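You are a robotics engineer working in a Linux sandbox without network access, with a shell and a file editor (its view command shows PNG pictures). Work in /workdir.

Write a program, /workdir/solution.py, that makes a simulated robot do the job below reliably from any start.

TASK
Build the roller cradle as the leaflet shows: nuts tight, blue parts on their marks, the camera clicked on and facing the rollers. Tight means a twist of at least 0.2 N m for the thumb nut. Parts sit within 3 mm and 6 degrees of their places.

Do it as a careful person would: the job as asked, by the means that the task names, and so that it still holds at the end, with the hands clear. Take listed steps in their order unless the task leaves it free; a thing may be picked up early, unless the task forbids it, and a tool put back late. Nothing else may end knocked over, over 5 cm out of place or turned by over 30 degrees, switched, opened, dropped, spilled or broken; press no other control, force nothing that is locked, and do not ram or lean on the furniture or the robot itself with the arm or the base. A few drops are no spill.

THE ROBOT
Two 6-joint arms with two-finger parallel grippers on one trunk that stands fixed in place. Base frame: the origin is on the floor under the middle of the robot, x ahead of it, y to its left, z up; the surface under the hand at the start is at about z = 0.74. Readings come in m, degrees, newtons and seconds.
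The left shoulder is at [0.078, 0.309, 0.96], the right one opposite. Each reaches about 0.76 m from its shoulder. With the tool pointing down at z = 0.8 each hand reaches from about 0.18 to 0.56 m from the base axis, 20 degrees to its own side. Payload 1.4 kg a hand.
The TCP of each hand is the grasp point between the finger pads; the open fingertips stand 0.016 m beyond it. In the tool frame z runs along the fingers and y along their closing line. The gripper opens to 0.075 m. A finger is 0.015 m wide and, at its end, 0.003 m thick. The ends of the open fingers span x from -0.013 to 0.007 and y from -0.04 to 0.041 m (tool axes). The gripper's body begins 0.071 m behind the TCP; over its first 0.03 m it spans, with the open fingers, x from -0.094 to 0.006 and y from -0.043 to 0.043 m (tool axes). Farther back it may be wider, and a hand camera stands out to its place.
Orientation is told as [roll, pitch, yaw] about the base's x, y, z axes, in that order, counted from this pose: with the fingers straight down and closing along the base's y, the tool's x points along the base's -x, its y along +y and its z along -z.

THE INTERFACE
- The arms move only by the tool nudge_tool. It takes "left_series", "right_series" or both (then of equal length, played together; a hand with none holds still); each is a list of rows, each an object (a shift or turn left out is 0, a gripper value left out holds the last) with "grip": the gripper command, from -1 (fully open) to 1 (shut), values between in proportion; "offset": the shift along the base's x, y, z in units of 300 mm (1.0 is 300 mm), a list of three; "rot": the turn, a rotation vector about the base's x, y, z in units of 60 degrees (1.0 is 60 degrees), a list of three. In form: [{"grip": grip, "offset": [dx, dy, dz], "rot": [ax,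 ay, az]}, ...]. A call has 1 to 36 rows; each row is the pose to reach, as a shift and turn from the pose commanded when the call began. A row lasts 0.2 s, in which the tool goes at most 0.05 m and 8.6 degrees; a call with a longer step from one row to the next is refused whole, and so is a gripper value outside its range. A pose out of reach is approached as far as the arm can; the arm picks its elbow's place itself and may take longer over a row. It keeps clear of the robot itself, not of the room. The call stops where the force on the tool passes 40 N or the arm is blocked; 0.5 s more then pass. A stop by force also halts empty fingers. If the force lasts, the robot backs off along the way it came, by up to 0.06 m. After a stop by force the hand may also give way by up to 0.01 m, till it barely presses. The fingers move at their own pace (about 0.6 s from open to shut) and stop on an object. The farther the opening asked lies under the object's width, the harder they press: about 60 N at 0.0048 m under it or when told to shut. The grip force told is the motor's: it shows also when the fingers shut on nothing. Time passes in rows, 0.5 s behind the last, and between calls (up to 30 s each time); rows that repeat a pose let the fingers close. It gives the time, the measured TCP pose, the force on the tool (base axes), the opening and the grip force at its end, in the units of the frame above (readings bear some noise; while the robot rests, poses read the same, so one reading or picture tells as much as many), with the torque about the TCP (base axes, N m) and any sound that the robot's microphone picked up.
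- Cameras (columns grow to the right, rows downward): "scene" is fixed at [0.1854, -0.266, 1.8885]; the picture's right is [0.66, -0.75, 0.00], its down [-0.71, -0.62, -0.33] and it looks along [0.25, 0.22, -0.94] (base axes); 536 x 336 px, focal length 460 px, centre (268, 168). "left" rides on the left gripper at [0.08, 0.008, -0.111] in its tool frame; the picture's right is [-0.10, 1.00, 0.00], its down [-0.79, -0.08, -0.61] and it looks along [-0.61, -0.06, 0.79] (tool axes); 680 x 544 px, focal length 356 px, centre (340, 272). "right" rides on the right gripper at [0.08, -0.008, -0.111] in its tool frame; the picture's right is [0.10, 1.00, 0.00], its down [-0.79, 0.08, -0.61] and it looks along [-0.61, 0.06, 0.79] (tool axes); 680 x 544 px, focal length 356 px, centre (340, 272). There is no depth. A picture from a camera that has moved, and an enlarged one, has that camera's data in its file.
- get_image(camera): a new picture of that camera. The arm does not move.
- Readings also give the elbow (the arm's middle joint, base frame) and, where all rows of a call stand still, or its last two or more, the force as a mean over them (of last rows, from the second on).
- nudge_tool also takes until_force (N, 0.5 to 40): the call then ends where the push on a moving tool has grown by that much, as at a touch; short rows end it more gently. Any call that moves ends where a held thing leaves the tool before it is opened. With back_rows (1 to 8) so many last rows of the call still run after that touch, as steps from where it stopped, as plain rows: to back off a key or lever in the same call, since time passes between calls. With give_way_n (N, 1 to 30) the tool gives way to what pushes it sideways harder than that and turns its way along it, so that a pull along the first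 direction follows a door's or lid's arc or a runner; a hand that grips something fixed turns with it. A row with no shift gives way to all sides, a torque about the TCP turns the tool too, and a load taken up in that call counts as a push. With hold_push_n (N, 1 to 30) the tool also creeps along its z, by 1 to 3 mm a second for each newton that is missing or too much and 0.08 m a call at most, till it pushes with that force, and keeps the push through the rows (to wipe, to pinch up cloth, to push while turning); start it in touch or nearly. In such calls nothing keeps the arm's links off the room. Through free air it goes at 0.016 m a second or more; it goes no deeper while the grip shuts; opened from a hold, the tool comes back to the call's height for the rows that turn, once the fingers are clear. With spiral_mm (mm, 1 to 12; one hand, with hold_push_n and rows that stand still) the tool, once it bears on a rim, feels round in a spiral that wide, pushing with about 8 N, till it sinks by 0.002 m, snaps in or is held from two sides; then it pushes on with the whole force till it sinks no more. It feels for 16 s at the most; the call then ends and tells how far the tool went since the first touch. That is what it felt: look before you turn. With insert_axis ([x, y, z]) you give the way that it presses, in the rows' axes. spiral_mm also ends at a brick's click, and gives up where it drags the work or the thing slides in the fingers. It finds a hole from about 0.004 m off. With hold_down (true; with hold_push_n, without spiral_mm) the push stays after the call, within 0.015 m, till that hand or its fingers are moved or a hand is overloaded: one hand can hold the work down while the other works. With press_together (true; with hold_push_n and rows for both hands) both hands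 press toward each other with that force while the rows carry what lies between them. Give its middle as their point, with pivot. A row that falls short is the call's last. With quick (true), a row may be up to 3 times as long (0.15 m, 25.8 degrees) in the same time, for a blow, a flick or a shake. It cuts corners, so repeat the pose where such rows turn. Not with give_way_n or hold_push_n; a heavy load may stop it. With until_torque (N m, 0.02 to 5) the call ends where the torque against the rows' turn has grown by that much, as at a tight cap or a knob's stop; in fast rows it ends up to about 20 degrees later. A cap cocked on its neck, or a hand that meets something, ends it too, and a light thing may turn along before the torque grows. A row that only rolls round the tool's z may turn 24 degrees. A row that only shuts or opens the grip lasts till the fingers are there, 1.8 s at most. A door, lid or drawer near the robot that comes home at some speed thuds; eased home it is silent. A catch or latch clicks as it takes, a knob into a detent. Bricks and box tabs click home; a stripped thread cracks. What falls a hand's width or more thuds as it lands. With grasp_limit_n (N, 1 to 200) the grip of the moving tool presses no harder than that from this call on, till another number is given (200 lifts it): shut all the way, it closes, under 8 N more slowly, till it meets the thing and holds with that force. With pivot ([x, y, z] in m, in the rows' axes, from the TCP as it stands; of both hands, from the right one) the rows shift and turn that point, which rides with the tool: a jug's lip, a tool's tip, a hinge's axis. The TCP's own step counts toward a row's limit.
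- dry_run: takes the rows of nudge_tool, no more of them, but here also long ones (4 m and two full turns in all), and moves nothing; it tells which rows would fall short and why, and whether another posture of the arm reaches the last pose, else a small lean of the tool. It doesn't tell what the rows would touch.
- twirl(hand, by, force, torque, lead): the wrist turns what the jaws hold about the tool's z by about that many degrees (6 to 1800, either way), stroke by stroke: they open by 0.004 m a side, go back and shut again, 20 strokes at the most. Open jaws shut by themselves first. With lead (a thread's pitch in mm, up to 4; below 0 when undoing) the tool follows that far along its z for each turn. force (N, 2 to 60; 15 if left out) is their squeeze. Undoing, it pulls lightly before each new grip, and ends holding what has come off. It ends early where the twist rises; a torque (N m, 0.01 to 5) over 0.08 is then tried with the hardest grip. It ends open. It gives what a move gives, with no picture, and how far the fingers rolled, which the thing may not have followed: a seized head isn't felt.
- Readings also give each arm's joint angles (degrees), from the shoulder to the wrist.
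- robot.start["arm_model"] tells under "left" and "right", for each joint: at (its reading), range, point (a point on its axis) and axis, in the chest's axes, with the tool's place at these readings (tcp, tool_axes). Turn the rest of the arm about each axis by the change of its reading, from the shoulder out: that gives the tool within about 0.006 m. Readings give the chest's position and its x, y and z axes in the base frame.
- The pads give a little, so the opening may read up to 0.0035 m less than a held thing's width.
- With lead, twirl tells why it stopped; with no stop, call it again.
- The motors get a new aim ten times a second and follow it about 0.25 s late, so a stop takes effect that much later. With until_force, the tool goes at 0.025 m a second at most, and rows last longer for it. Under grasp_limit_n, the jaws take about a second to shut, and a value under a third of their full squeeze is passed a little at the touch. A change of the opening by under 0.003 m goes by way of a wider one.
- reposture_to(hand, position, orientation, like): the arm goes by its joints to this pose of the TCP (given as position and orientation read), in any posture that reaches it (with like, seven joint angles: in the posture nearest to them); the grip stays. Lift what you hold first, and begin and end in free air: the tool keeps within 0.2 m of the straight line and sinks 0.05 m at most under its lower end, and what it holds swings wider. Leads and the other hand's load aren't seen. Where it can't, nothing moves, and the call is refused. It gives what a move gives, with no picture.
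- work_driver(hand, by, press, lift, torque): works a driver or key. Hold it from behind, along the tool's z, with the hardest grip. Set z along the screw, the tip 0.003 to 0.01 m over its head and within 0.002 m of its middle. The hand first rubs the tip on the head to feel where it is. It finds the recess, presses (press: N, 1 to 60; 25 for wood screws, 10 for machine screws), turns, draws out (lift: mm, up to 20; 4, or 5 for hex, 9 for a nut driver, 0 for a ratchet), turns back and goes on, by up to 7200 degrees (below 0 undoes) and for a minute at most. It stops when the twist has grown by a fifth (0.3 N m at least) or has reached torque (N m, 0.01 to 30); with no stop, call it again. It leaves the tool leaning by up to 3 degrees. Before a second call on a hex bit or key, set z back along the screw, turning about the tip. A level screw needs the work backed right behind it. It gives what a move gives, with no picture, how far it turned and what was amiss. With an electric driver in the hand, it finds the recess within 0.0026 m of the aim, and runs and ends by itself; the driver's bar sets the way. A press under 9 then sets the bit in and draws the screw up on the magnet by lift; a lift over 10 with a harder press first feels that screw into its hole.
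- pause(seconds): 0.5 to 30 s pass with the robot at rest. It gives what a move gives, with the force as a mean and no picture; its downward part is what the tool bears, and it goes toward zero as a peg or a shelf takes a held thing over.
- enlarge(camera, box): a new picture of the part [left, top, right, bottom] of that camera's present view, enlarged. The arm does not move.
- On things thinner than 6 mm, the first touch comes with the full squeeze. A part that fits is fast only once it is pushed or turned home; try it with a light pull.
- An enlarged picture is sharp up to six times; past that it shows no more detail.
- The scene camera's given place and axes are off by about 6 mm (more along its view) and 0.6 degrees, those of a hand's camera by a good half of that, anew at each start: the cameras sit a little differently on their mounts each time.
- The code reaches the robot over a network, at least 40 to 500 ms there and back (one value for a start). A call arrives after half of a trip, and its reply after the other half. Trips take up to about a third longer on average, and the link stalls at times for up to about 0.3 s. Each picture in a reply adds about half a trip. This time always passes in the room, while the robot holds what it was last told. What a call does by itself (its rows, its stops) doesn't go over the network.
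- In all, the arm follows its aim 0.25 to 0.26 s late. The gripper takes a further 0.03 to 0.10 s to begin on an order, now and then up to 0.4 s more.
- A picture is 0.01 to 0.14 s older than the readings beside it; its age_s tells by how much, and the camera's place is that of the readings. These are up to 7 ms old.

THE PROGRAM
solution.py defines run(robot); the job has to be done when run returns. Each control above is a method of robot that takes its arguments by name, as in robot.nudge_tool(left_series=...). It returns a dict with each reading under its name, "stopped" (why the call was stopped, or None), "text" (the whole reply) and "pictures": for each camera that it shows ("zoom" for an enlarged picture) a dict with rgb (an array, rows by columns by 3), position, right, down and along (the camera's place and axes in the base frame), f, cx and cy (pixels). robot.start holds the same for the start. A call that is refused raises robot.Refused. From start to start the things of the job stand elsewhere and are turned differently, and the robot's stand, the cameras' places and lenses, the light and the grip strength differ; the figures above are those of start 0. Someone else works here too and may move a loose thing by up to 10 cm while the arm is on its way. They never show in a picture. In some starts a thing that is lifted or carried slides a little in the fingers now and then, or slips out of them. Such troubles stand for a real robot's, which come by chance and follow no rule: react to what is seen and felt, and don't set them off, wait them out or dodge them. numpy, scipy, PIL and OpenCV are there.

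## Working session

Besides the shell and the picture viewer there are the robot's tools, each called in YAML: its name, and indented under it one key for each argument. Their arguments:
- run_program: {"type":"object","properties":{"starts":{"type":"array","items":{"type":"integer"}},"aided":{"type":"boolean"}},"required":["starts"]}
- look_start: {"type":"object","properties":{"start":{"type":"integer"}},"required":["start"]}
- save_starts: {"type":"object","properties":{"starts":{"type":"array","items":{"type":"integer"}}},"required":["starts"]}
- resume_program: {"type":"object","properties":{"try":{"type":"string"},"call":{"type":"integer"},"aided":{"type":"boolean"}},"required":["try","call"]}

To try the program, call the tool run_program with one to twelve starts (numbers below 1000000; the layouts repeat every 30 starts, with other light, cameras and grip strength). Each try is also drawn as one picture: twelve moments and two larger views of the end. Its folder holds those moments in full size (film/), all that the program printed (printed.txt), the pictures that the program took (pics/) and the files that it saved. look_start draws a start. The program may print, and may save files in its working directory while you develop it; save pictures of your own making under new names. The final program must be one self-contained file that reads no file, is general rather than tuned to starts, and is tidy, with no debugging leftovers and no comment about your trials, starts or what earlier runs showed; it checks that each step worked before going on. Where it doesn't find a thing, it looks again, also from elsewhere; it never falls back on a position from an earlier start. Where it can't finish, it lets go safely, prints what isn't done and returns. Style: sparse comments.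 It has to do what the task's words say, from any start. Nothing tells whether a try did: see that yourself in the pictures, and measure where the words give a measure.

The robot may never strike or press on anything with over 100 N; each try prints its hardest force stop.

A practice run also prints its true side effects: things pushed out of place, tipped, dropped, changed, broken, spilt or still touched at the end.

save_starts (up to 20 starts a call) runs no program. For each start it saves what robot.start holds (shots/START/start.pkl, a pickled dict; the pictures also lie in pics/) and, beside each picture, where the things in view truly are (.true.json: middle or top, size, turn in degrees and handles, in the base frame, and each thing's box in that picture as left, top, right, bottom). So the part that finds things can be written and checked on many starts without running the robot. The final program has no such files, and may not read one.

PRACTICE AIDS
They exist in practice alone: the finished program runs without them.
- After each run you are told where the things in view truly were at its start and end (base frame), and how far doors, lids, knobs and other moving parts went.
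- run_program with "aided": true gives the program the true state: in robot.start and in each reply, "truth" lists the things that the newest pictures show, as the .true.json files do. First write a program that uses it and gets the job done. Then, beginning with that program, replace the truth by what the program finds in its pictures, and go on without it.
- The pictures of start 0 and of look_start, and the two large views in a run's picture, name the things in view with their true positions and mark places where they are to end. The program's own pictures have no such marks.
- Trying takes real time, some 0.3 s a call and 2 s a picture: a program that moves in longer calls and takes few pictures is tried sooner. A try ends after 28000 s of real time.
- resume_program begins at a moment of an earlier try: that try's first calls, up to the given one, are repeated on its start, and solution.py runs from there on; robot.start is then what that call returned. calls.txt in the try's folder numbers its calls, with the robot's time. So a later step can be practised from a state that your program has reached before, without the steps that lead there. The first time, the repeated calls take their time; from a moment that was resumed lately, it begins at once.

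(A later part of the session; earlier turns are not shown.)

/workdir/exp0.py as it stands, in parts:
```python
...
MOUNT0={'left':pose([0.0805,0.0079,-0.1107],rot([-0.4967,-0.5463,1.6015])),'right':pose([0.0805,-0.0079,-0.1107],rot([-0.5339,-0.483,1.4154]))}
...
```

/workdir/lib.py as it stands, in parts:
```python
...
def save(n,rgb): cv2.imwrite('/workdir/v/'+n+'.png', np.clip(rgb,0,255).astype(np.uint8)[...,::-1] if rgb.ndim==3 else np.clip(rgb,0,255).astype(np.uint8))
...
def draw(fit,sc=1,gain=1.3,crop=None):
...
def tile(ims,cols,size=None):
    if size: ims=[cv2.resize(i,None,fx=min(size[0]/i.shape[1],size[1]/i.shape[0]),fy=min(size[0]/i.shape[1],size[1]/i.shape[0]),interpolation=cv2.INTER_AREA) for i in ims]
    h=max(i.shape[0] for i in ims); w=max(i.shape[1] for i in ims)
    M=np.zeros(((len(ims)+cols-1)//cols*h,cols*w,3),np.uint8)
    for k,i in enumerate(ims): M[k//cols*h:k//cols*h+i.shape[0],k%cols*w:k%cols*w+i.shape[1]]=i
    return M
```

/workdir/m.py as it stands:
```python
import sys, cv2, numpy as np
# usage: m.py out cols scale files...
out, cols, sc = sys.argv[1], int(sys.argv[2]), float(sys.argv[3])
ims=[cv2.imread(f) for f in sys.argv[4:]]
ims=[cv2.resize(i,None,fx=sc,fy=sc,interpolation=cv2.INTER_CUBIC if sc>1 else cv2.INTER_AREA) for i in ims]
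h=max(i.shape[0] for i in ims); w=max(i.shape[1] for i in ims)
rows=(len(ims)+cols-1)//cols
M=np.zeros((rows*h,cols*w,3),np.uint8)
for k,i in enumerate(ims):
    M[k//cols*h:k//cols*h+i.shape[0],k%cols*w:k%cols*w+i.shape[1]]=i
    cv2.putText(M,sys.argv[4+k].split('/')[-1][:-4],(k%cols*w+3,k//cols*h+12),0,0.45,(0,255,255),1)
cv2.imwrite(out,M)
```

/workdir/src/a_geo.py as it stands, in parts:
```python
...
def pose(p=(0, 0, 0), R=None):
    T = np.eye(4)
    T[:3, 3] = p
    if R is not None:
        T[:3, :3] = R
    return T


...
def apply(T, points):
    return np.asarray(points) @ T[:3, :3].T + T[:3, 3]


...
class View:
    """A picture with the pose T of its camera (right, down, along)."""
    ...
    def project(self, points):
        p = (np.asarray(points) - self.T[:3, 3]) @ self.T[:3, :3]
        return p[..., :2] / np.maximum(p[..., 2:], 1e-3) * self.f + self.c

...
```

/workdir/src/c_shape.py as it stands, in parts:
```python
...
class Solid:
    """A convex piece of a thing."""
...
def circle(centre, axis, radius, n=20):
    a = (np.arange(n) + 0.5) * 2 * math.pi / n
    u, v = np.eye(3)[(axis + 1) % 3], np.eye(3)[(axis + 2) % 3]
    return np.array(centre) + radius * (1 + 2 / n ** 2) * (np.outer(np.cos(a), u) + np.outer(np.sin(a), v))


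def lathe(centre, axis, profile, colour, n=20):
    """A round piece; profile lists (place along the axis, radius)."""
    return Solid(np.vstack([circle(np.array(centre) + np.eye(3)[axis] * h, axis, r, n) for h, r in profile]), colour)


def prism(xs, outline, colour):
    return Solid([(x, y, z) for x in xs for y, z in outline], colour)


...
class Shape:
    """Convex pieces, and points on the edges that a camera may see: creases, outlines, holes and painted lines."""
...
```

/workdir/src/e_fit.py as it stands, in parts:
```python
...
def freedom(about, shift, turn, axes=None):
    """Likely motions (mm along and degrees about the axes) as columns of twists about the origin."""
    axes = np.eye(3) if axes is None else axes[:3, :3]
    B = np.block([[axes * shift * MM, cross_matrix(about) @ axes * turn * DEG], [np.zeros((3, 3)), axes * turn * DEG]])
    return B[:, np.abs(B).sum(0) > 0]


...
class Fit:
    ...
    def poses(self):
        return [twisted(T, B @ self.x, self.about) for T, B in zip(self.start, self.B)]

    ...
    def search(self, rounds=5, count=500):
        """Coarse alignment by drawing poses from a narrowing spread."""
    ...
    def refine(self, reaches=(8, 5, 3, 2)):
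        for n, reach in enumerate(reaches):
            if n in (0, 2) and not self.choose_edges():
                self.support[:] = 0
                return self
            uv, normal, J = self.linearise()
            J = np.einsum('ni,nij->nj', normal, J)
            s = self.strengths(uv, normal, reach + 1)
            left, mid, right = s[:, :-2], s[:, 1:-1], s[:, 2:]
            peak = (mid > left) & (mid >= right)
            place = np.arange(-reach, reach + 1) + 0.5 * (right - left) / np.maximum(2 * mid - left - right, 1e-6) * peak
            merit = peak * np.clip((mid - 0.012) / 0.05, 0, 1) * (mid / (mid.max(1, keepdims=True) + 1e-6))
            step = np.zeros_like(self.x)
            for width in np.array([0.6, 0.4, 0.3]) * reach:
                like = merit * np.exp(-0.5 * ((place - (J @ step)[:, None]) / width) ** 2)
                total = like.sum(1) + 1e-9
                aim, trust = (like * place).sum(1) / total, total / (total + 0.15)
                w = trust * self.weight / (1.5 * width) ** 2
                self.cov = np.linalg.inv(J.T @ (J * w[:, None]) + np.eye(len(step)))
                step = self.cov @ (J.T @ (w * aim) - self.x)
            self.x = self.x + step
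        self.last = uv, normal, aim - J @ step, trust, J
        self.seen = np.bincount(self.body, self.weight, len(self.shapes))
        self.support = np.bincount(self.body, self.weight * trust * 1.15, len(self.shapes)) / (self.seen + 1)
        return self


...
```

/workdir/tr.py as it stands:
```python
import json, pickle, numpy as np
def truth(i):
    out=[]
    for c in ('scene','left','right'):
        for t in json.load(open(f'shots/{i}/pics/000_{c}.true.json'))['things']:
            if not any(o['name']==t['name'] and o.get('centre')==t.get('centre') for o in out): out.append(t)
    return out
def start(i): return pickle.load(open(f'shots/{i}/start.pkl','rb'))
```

View /workdir/v/a.png

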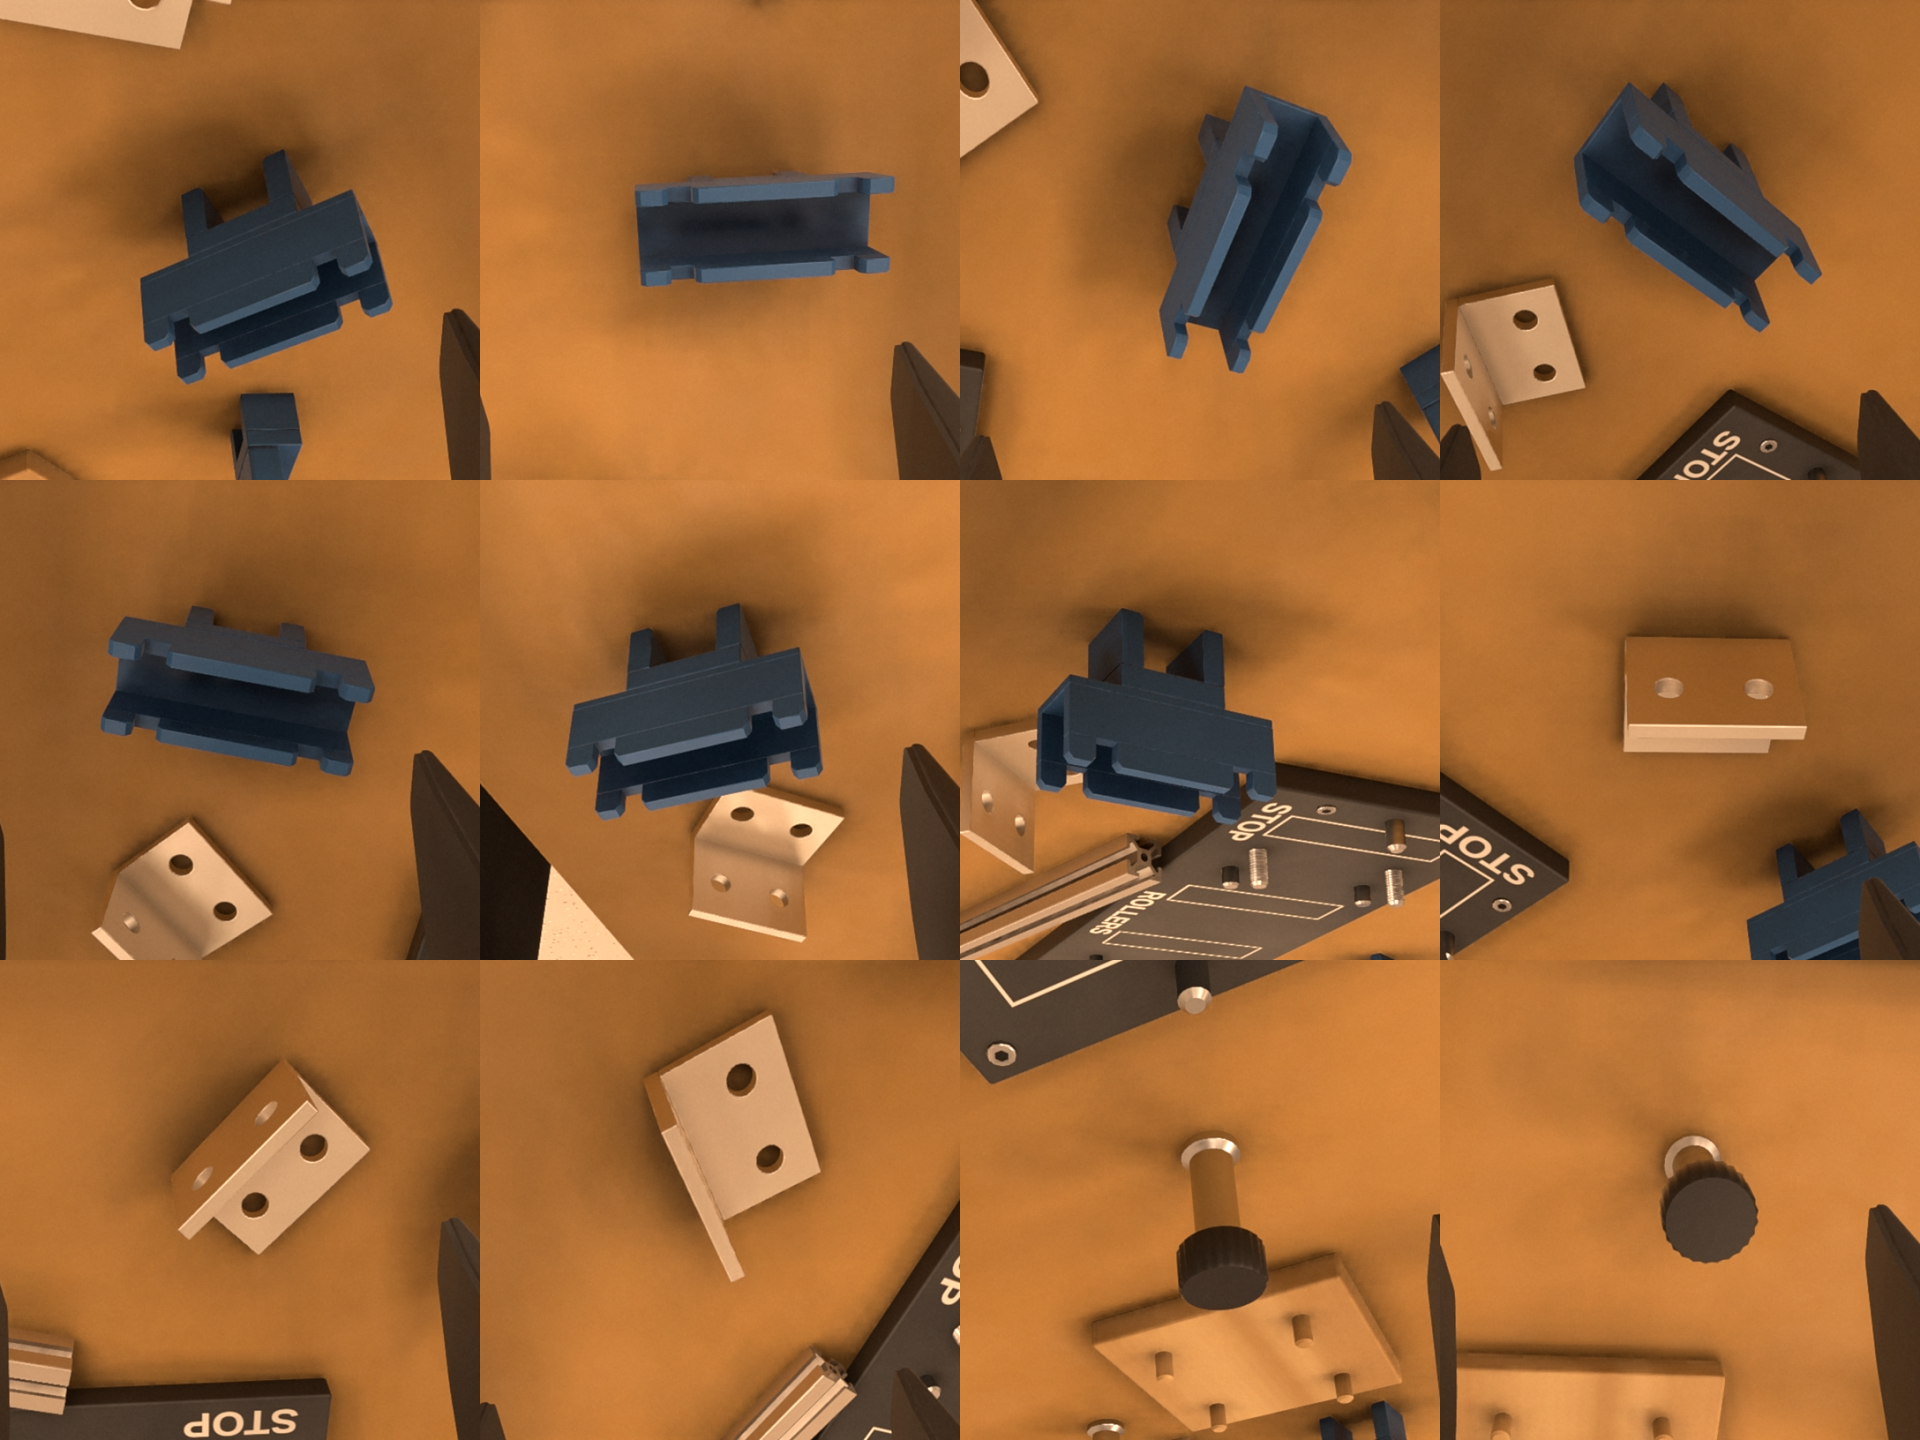

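View /workdir/v/b.png

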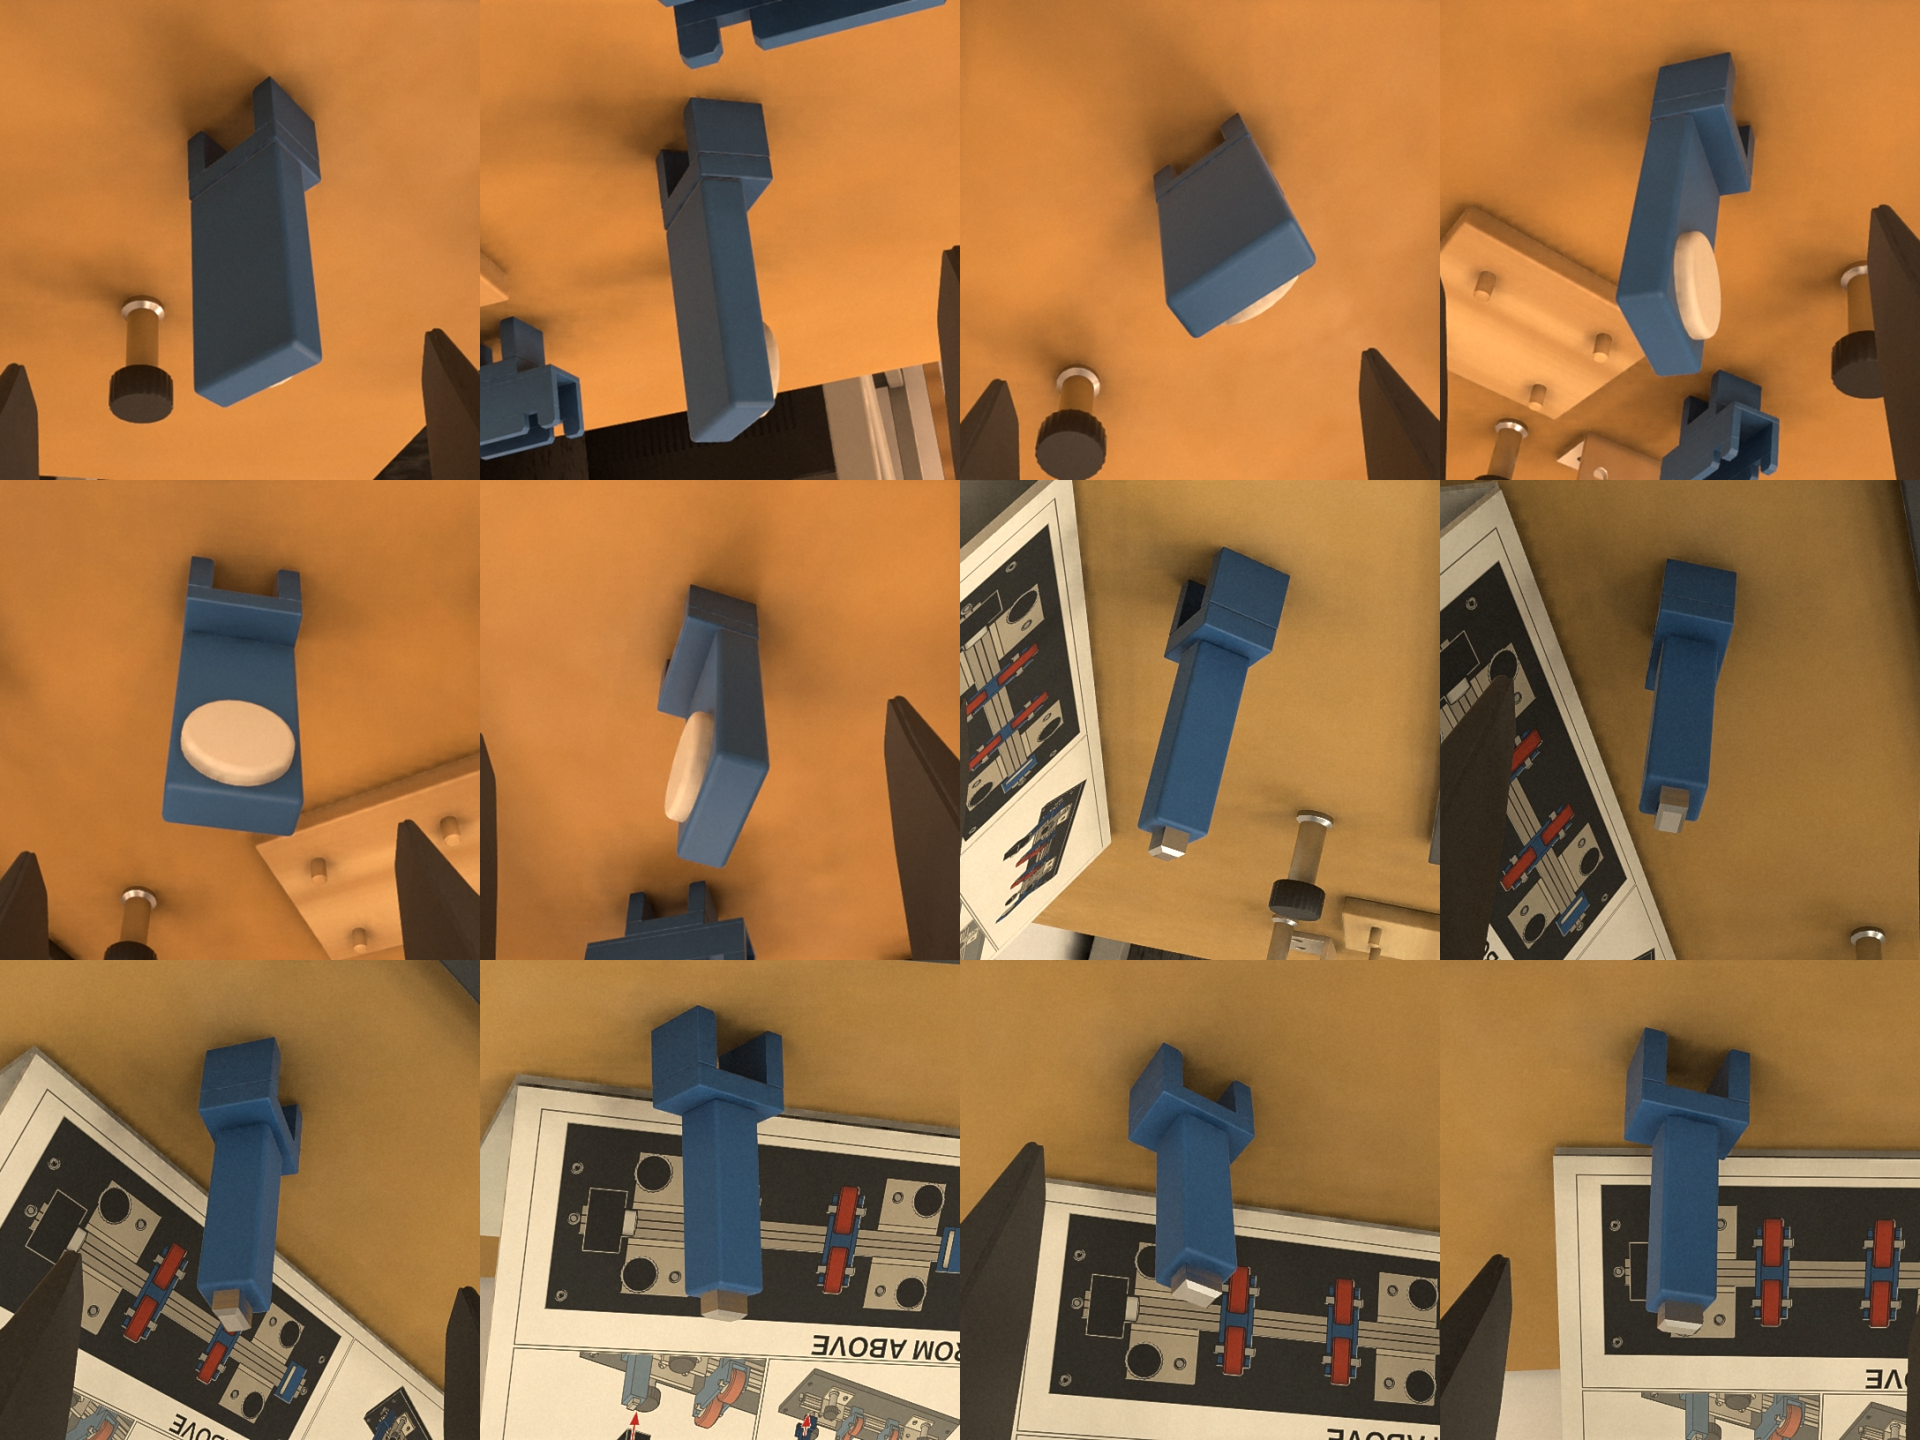

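View /workdir/v/c.png

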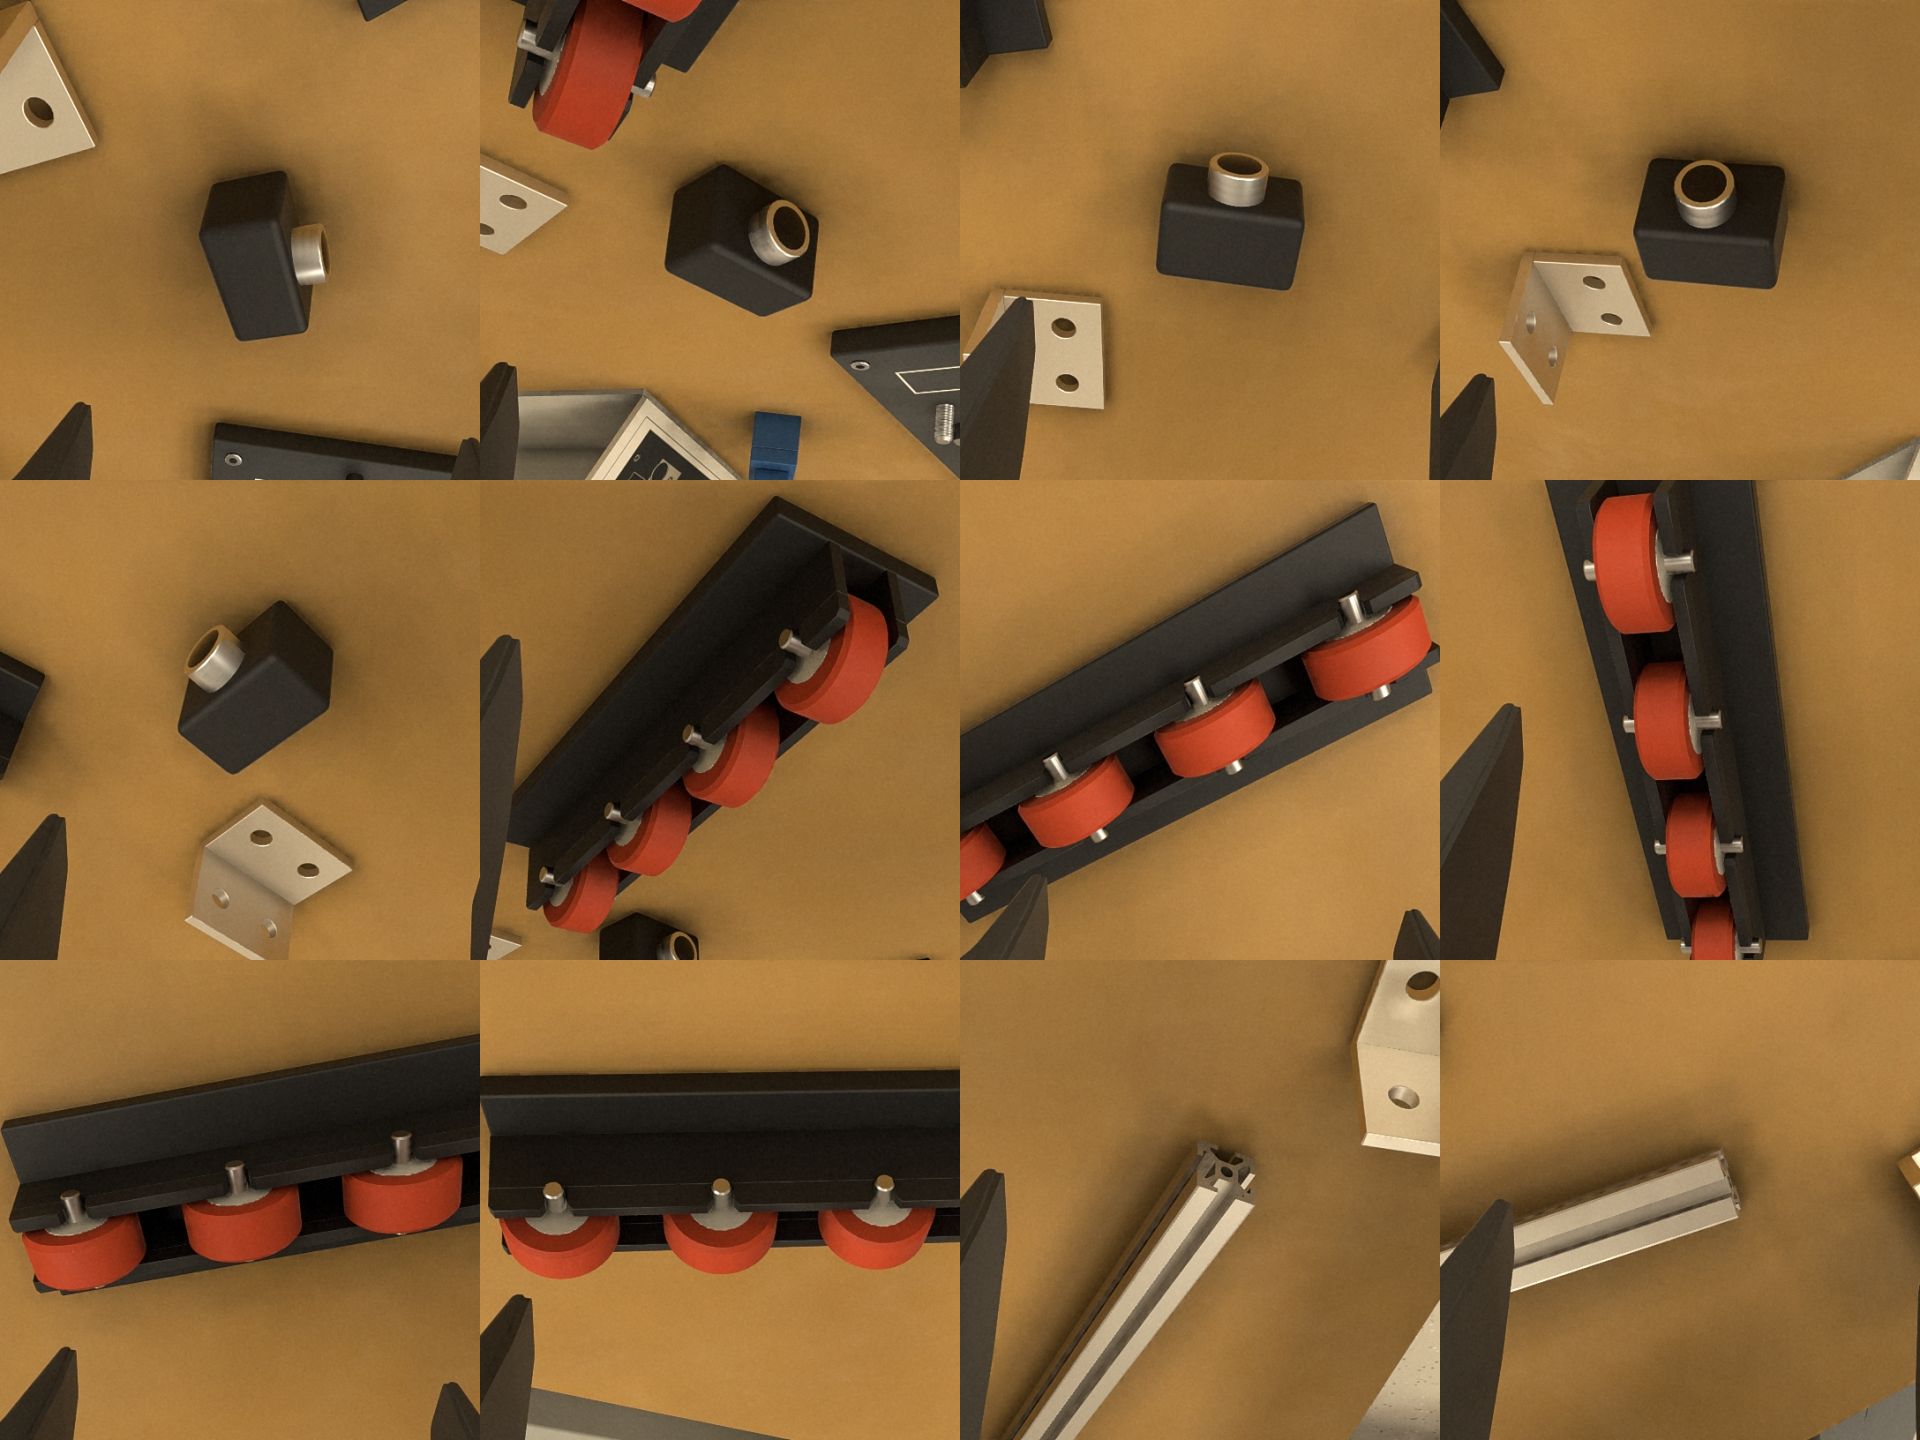

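```bash
cd /workdir
cat > src/d_parts.py <<'EOF'


SIGNS = list(itertools.product((-1, 1), repeat=2))
PLATE_TOP = TABLE_Z + 12 * MM


def plate_shape():
    solids = [box((-170, 170), (-64.0, 64.0), (-12, 0), BLACK)]
    for a, b in SIGNS:
        solids.append(lathe((a * 107.0, b * 36.5, 0), 2, [(0, 3.9), (18.0, 3.9), (19.0, 3.1)], METAL))
        solids.append(lathe((a * 81.0, b * 36.5, 0), 2, [(0, 4.0), (8.0, 4.0), (9.0, 3.01)], METAL))
    solids += [lathe((a * 160.0, 0, 0), 2, [(0, 4.01), (12.0, 4.01), (13.5, 2.5)], METAL) for a in (-1, 1)]
    marks = [([(x + 12.01 * a, 43.5 * b, 0) for a, b in ((-1, -1), (1, -1), (1, 1), (-1, 1))], EZ)
             for x in (-137.0, -42.0, 42.01, 137.01)]
    return Shape(solids, lines=marks, step=4)


def bracket_shape():
    holes = [(circle((x, 6.0, 4.0), 2, 4.5), EZ) for x in (-13.0, 13.0)]
    holes += [(circle((x, y, 26.0), 1, 4.2), n) for x in (-13.01, 13.01) for y, n in ((-20, -EY), (-16.0, EY))]
    return Shape([box((-25, 25), (-20, 20.0), (0, 4.0), METAL), box((-25, 25), (-20, -16.0), (4.0, 40.0), METAL)], holes)


def nut_shape():
    return Shape([lathe((0, 0, 0), 2, [(38.0, 13.2), (52, 13.2)], BLACK, 28),
                  lathe((0, 0, 0), 2, [(3.5, 7.0), (38.0, 7.0)], METAL),
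                  lathe((0, 0, 0), 2, [(0, 10.0), (1.5, 10.0), (3.5, 7.0)], METAL)])


def rail_shape():
    solids = [box((-155, 155), (a * 3.1, a * 10), (10 + b * 3.1, 10 + b * 10), METAL) for a, b in SIGNS]
    return Shape(solids + [box((-155, 155), (-5, 5), (5, 15), METAL, False)], step=4)


def foot():
    legs = [prism((-12.0, 12.0), [(s * 18, 0), (s * 11.5, 0), (s * 10.4, 1.5), (s * 10.4, 18.0), (s * 18, 18.0)], BLUE)
            for s in (-1, 1)]
    return legs + [box((-12.0, 12.0), (-18, 18), (18.0, 26.0), BLUE)]


def saddle_shape():
    solids = foot() + [box((-12.5, 12.5), (-35, 35), (26.0, 29.0), BLUE)]
    for a in (-1, 1):
        xs = a * 8.5, a * 12.5
        solids.append(box(xs, (-35, 35), (29.0, 46.0), BLUE))
        for lo, hi in ((-35, -25.0), (-19.0, 19.0), (25.0, 35)):
            solids.append(prism(xs, [(lo, 46.0), (hi, 46.0), (lo, 52.0), (hi, 52.0), (lo + 2.0, 54.0), (hi - 2.0, 54.0)], BLUE))
    return Shape(solids)


def stop_shape():
    return Shape(foot() + [box((-12.0, 2.0), (-17.0, 17.0), (26.0, 100), BLUE),
                           lathe((0, 0, 82.0), 0, [(2.0, 15.0), (6.0, 15.0)], METAL, 28)])


def post_shape():
    tenon = [(a * x, b * y, z) for a, b in SIGNS for x, y, z in ((4.0, 6.0, 88.0), (4.0, 6.0, 94.5), (2.5, 4.5, 96))]
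    return Shape(foot() + [box((-9.0, 9.0), (-10.0, 10.0), (26.0, 88.0), BLUE), Solid(tenon, METAL)])


def camera_shape():
    return Shape([box((-12.0, 12.0), (-20, 20), (0, 30.0), BLACK), lathe((0, 0, 17.0), 0, [(12.0, 8.5), (21.0, 8.5)], METAL)],
                 [(circle((21.0, 0, 17.0), 0, 6.5), EX)])


def roller_shape():
    return Shape([lathe((0, 0, 0), 0, [(-7.0, 18), (7.0, 18)], RED, 32), lathe((0, 0, 0), 0, [(-15.5, 2.5), (15.5, 2.5)], METAL, 12)],
                 [(circle((s * 7.0, 0, 0), 0, 11.0), s * EX) for s in (-1, 1)], step=2)


def rack_shape():
    return Shape([box((-24.0, 24.0), (-92.0, 92.0), (0, 6.0), BLACK)]
                 + [box((s * 8.5, s * 12.5), (-90.0, 90.0), (6.0, 32.0), BLACK) for s in (-1, 1)], step=4)


def board_shape():
    pegs = [lathe((a * 30.0, b * 30.0, 0), 2, [(12, 3.2), (24.0, 3.2)], WOOD, 12) for a, b in SIGNS]
    return Shape([box((-50.0, 50.0), (-50.0, 50.0), (0, 12), WOOD)] + pegs, step=4)


def finger_shape(s):
    tip = [(6, 0, 14), (6, 2, 14), (0, 0, 16), (0, 2, 16)]
    knee = [(7, 0, -16), (7, 8, -16), (-28, 0, -16), (-28, 8, -16)]
    root = [(9, 2, -66), (9, 24, -66), (-70, 2, -66), (-70, 24, -66)]
    return Shape([Solid(np.array(c) * (1, s, 1), BLACK) for c in (tip + knee, knee + root)])


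PLATE = plate_shape()
FINGERS = {s: finger_shape(s) for s in (-1, 1)}
PALM = Shape([box((-94, 10), (-45, 45), (-100, -66), BLACK)])
EOF
cat > dims.py <<'EOF'
# refine float literals of shape functions against fits
from lib import *
import lib, re
from scipy.spatial import cKDTree
SRC=open('/workdir/src/d_parts.py').read()
def fsrc(names): return ''.join(re.search(r'def %s\(.*?\n\n\n'%n,SRC,re.S).group(0) for n in names)
NUM=re.compile(r'(?<![\w.])\d+\.\d+')
class Dims:
    def __init__(s,names,call):
        s.src=fsrc(names); s.call=call; s.keys=list(dict.fromkeys(NUM.findall(s.src))); s.v0=np.array([float(k) for k in s.keys]); s.v=s.v0+.0037
    def build(s,v=None):
        v=s.v if v is None else v; g=dict(vars(lib))
        exec(NUM.sub(lambda m:'(%r)'%float(v[s.keys.index(m.group(0))]),s.src),g); r=eval(s.call,g); return r if isinstance(r,list) else [r]
    def step(s,shapes,fits,sig=1.5):
        D=[[] for _ in shapes]
        for i in range(len(s.v)):
            v=s.v.copy(); v[i]+=.002
            for k,(a,b) in enumerate(zip(shapes,s.build(v))):
                d,j=cKDTree(b.points).query(a.points); D[k].append((b.points[j]-a.points)/.002*(d<1e-5)[:,None])
        D=[np.stack(d,-1) for d in D]
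        H=np.eye(len(s.v))/sig**2; g=np.zeros(len(s.v)); rs=[]
        for f in fits:
            uv,n,r,tr,J=f.last; Jt=np.zeros((len(r),len(s.v))); Ts=f.poses()
            for b,sh in enumerate(f.shapes):
                if sh not in shapes: continue
                m=f.body==b; p=apply(Ts[b],f.local[m]); u0=f.view.project(p)
                G=np.stack([((f.view.project(p+Ts[b][:3,a]*1e-5)-u0)*n[m]).sum(1)/1e-5 for a in range(3)],1)
                Jt[m]=np.einsum('ni,nij->nj',G,D[shapes.index(sh)][f.index[m]])
            w=tr*f.weight; A=np.linalg.inv(J.T@(J*w[:,None])+np.eye(J.shape[1])); C=Jt.T@(J*w[:,None])
            H+=Jt.T@(Jt*w[:,None])-C@A@C.T; g+=Jt.T@(w*r); rs.append(np.sqrt((w*r*r).sum()/w.sum()))
        s.v=s.v+np.linalg.solve(H,g).clip(-1,1); s.sd=np.sqrt(np.diag(np.linalg.inv(H))); s.rms=np.mean(rs)
    def show(s): print(s.call,'rms %.2f'%s.rms,'; '.join('%s->%.2f(%.2f)'%x for x in zip(s.keys,s.v,s.sd)))
EOF
cat > t4.py <<'EOF'
from dims import *
out=pickle.load(open('cal.pkl','rb'))
fits=[x[5] for v in out.values() for x in v if x[0]=='big'][::2]
P0=pose([.449,0,.752],rot(EZ*-1.5788))
from exp0 import MOUNT0
for st in (7,37,67):
    for l in pickle.load(open(f'runs/006_start{st}/log.pkl','rb')):
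        if l[0]=='pic' and l[5]=='plate':
            h=l[1]; v=View(l[4]); Tt=v.T@inv(MOUNT0[h])
            bl=[(FINGERS[s],Tt@pose([0,s*.0375,0])) for s in (-1,1)]+[(PALM,Tt)]
            f=Fit(v,[(PLATE,P0)],[(freedom(Tt[:3,3],6,2),[0])],bl).search(8,1000).refine((16,12,8,5,3,2))
            if f.support[0]>.6: fits.append(f)
del out
print(len(fits))
d=Dims(['plate_shape'],'plate_shape()')
for it in range(10):
    sh=d.build()
    fits=[Fit(f.view,[(sh[0],f.poses()[0])],[(freedom(P0[:3,3],8,2.5),[0])],f.blockers).refine((4,3) if it<5 else (3,2)) for f in fits]
    d.step(sh,fits)
    if it%3==0: d.show()
save('a',tile([draw(f,1.4) for f in fits[-20:-8:3]],2))
EOF
python3 t4.py
```

```text
99
plate_shape() rms 0.64 64.0->63.85(0.01); 107.0->107.12(0.02); 36.5->36.25(0.01); 3.9->3.78(0.01); 18.0->17.36(0.04); 19.0->18.60(0.05); 3.1->3.00(0.03); 81.0->81.29(0.02); 4.0->3.84(0.01); 8.0->7.61(0.03); 9.0->8.80(0.03); 3.01->3.12(0.02); 160.0->159.69(0.03); 4.01->3.90(0.02); 12.0->11.57(0.05); 13.5->13.15(0.05); 2.5->2.52(0.04); 12.01->11.84(0.01); 43.5->43.44(0.01); 137.0->137.07(0.02); 42.0->41.78(0.02); 42.01->41.80(0.02); 137.01->137.07(0.02)
plate_shape() rms 0.53 64.0->63.85(0.01); 107.0->107.17(0.02); 36.5->36.11(0.01); 3.9->3.89(0.01); 18.0->14.46(0.08); 19.0->16.96(0.03); 3.1->3.00(0.02); 81.0->81.40(0.02); 4.0->3.74(0.02); 8.0->7.14(0.10); 9.0->8.74(0.02); 3.01->3.13(0.02); 160.0->158.77(0.02); 4.01->3.76(0.02); 12.0->10.74(0.09); 13.5->12.78(0.04); 2.5->2.48(0.03); 12.01->11.77(0.01); 43.5->43.45(0.01); 137.0->137.07(0.02); 42.0->41.73(0.02); 42.01->41.77(0.02); 137.01->137.09(0.02)
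plate_shape() rms 0.43 64.0->63.86(0.01); 107.0->107.18(0.02); 36.5->36.13(0.01); 3.9->3.92(0.01); 18.0->13.86(0.13); 19.0->16.72(0.03); 3.1->3.04(0.02); 81.0->81.40(0.02); 4.0->3.81(0.02); 8.0->6.88(0.11); 9.0->8.79(0.03); 3.01->3.07(0.02); 160.0->158.66(0.02); 4.01->3.82(0.02); 12.0->10.76(0.09); 13.5->12.81(0.04); 2.5->2.44(0.03); 12.01->11.80(0.01); 43.5->43.48(0.01); 137.0->137.12(0.02); 42.0->41.73(0.02); 42.01->41.76(0.02); 137.01->137.12(0.02)
plate_shape() rms 0.43 64.0->63.85(0.01); 107.0->107.17(0.02); 36.5->36.13(0.01); 3.9->3.92(0.01); 18.0->13.75(0.13); 19.0->16.72(0.03); 3.1->3.04(0.02); 81.0->81.40(0.02); 4.0->3.83(0.02); 8.0->6.87(0.11); 9.0->8.80(0.03); 3.01->3.07(0.02); 160.0->158.63(0.02); 4.01->3.85(0.02); 12.0->10.81(0.04); 13.5->12.81(0.04); 2.5->2.44(0.03); 12.01->11.81(0.01); 43.5->43.47(0.01); 137.0->137.14(0.02); 42.0->41.73(0.02); 42.01->41.76(0.02); 137.01->137.13(0.02)
```

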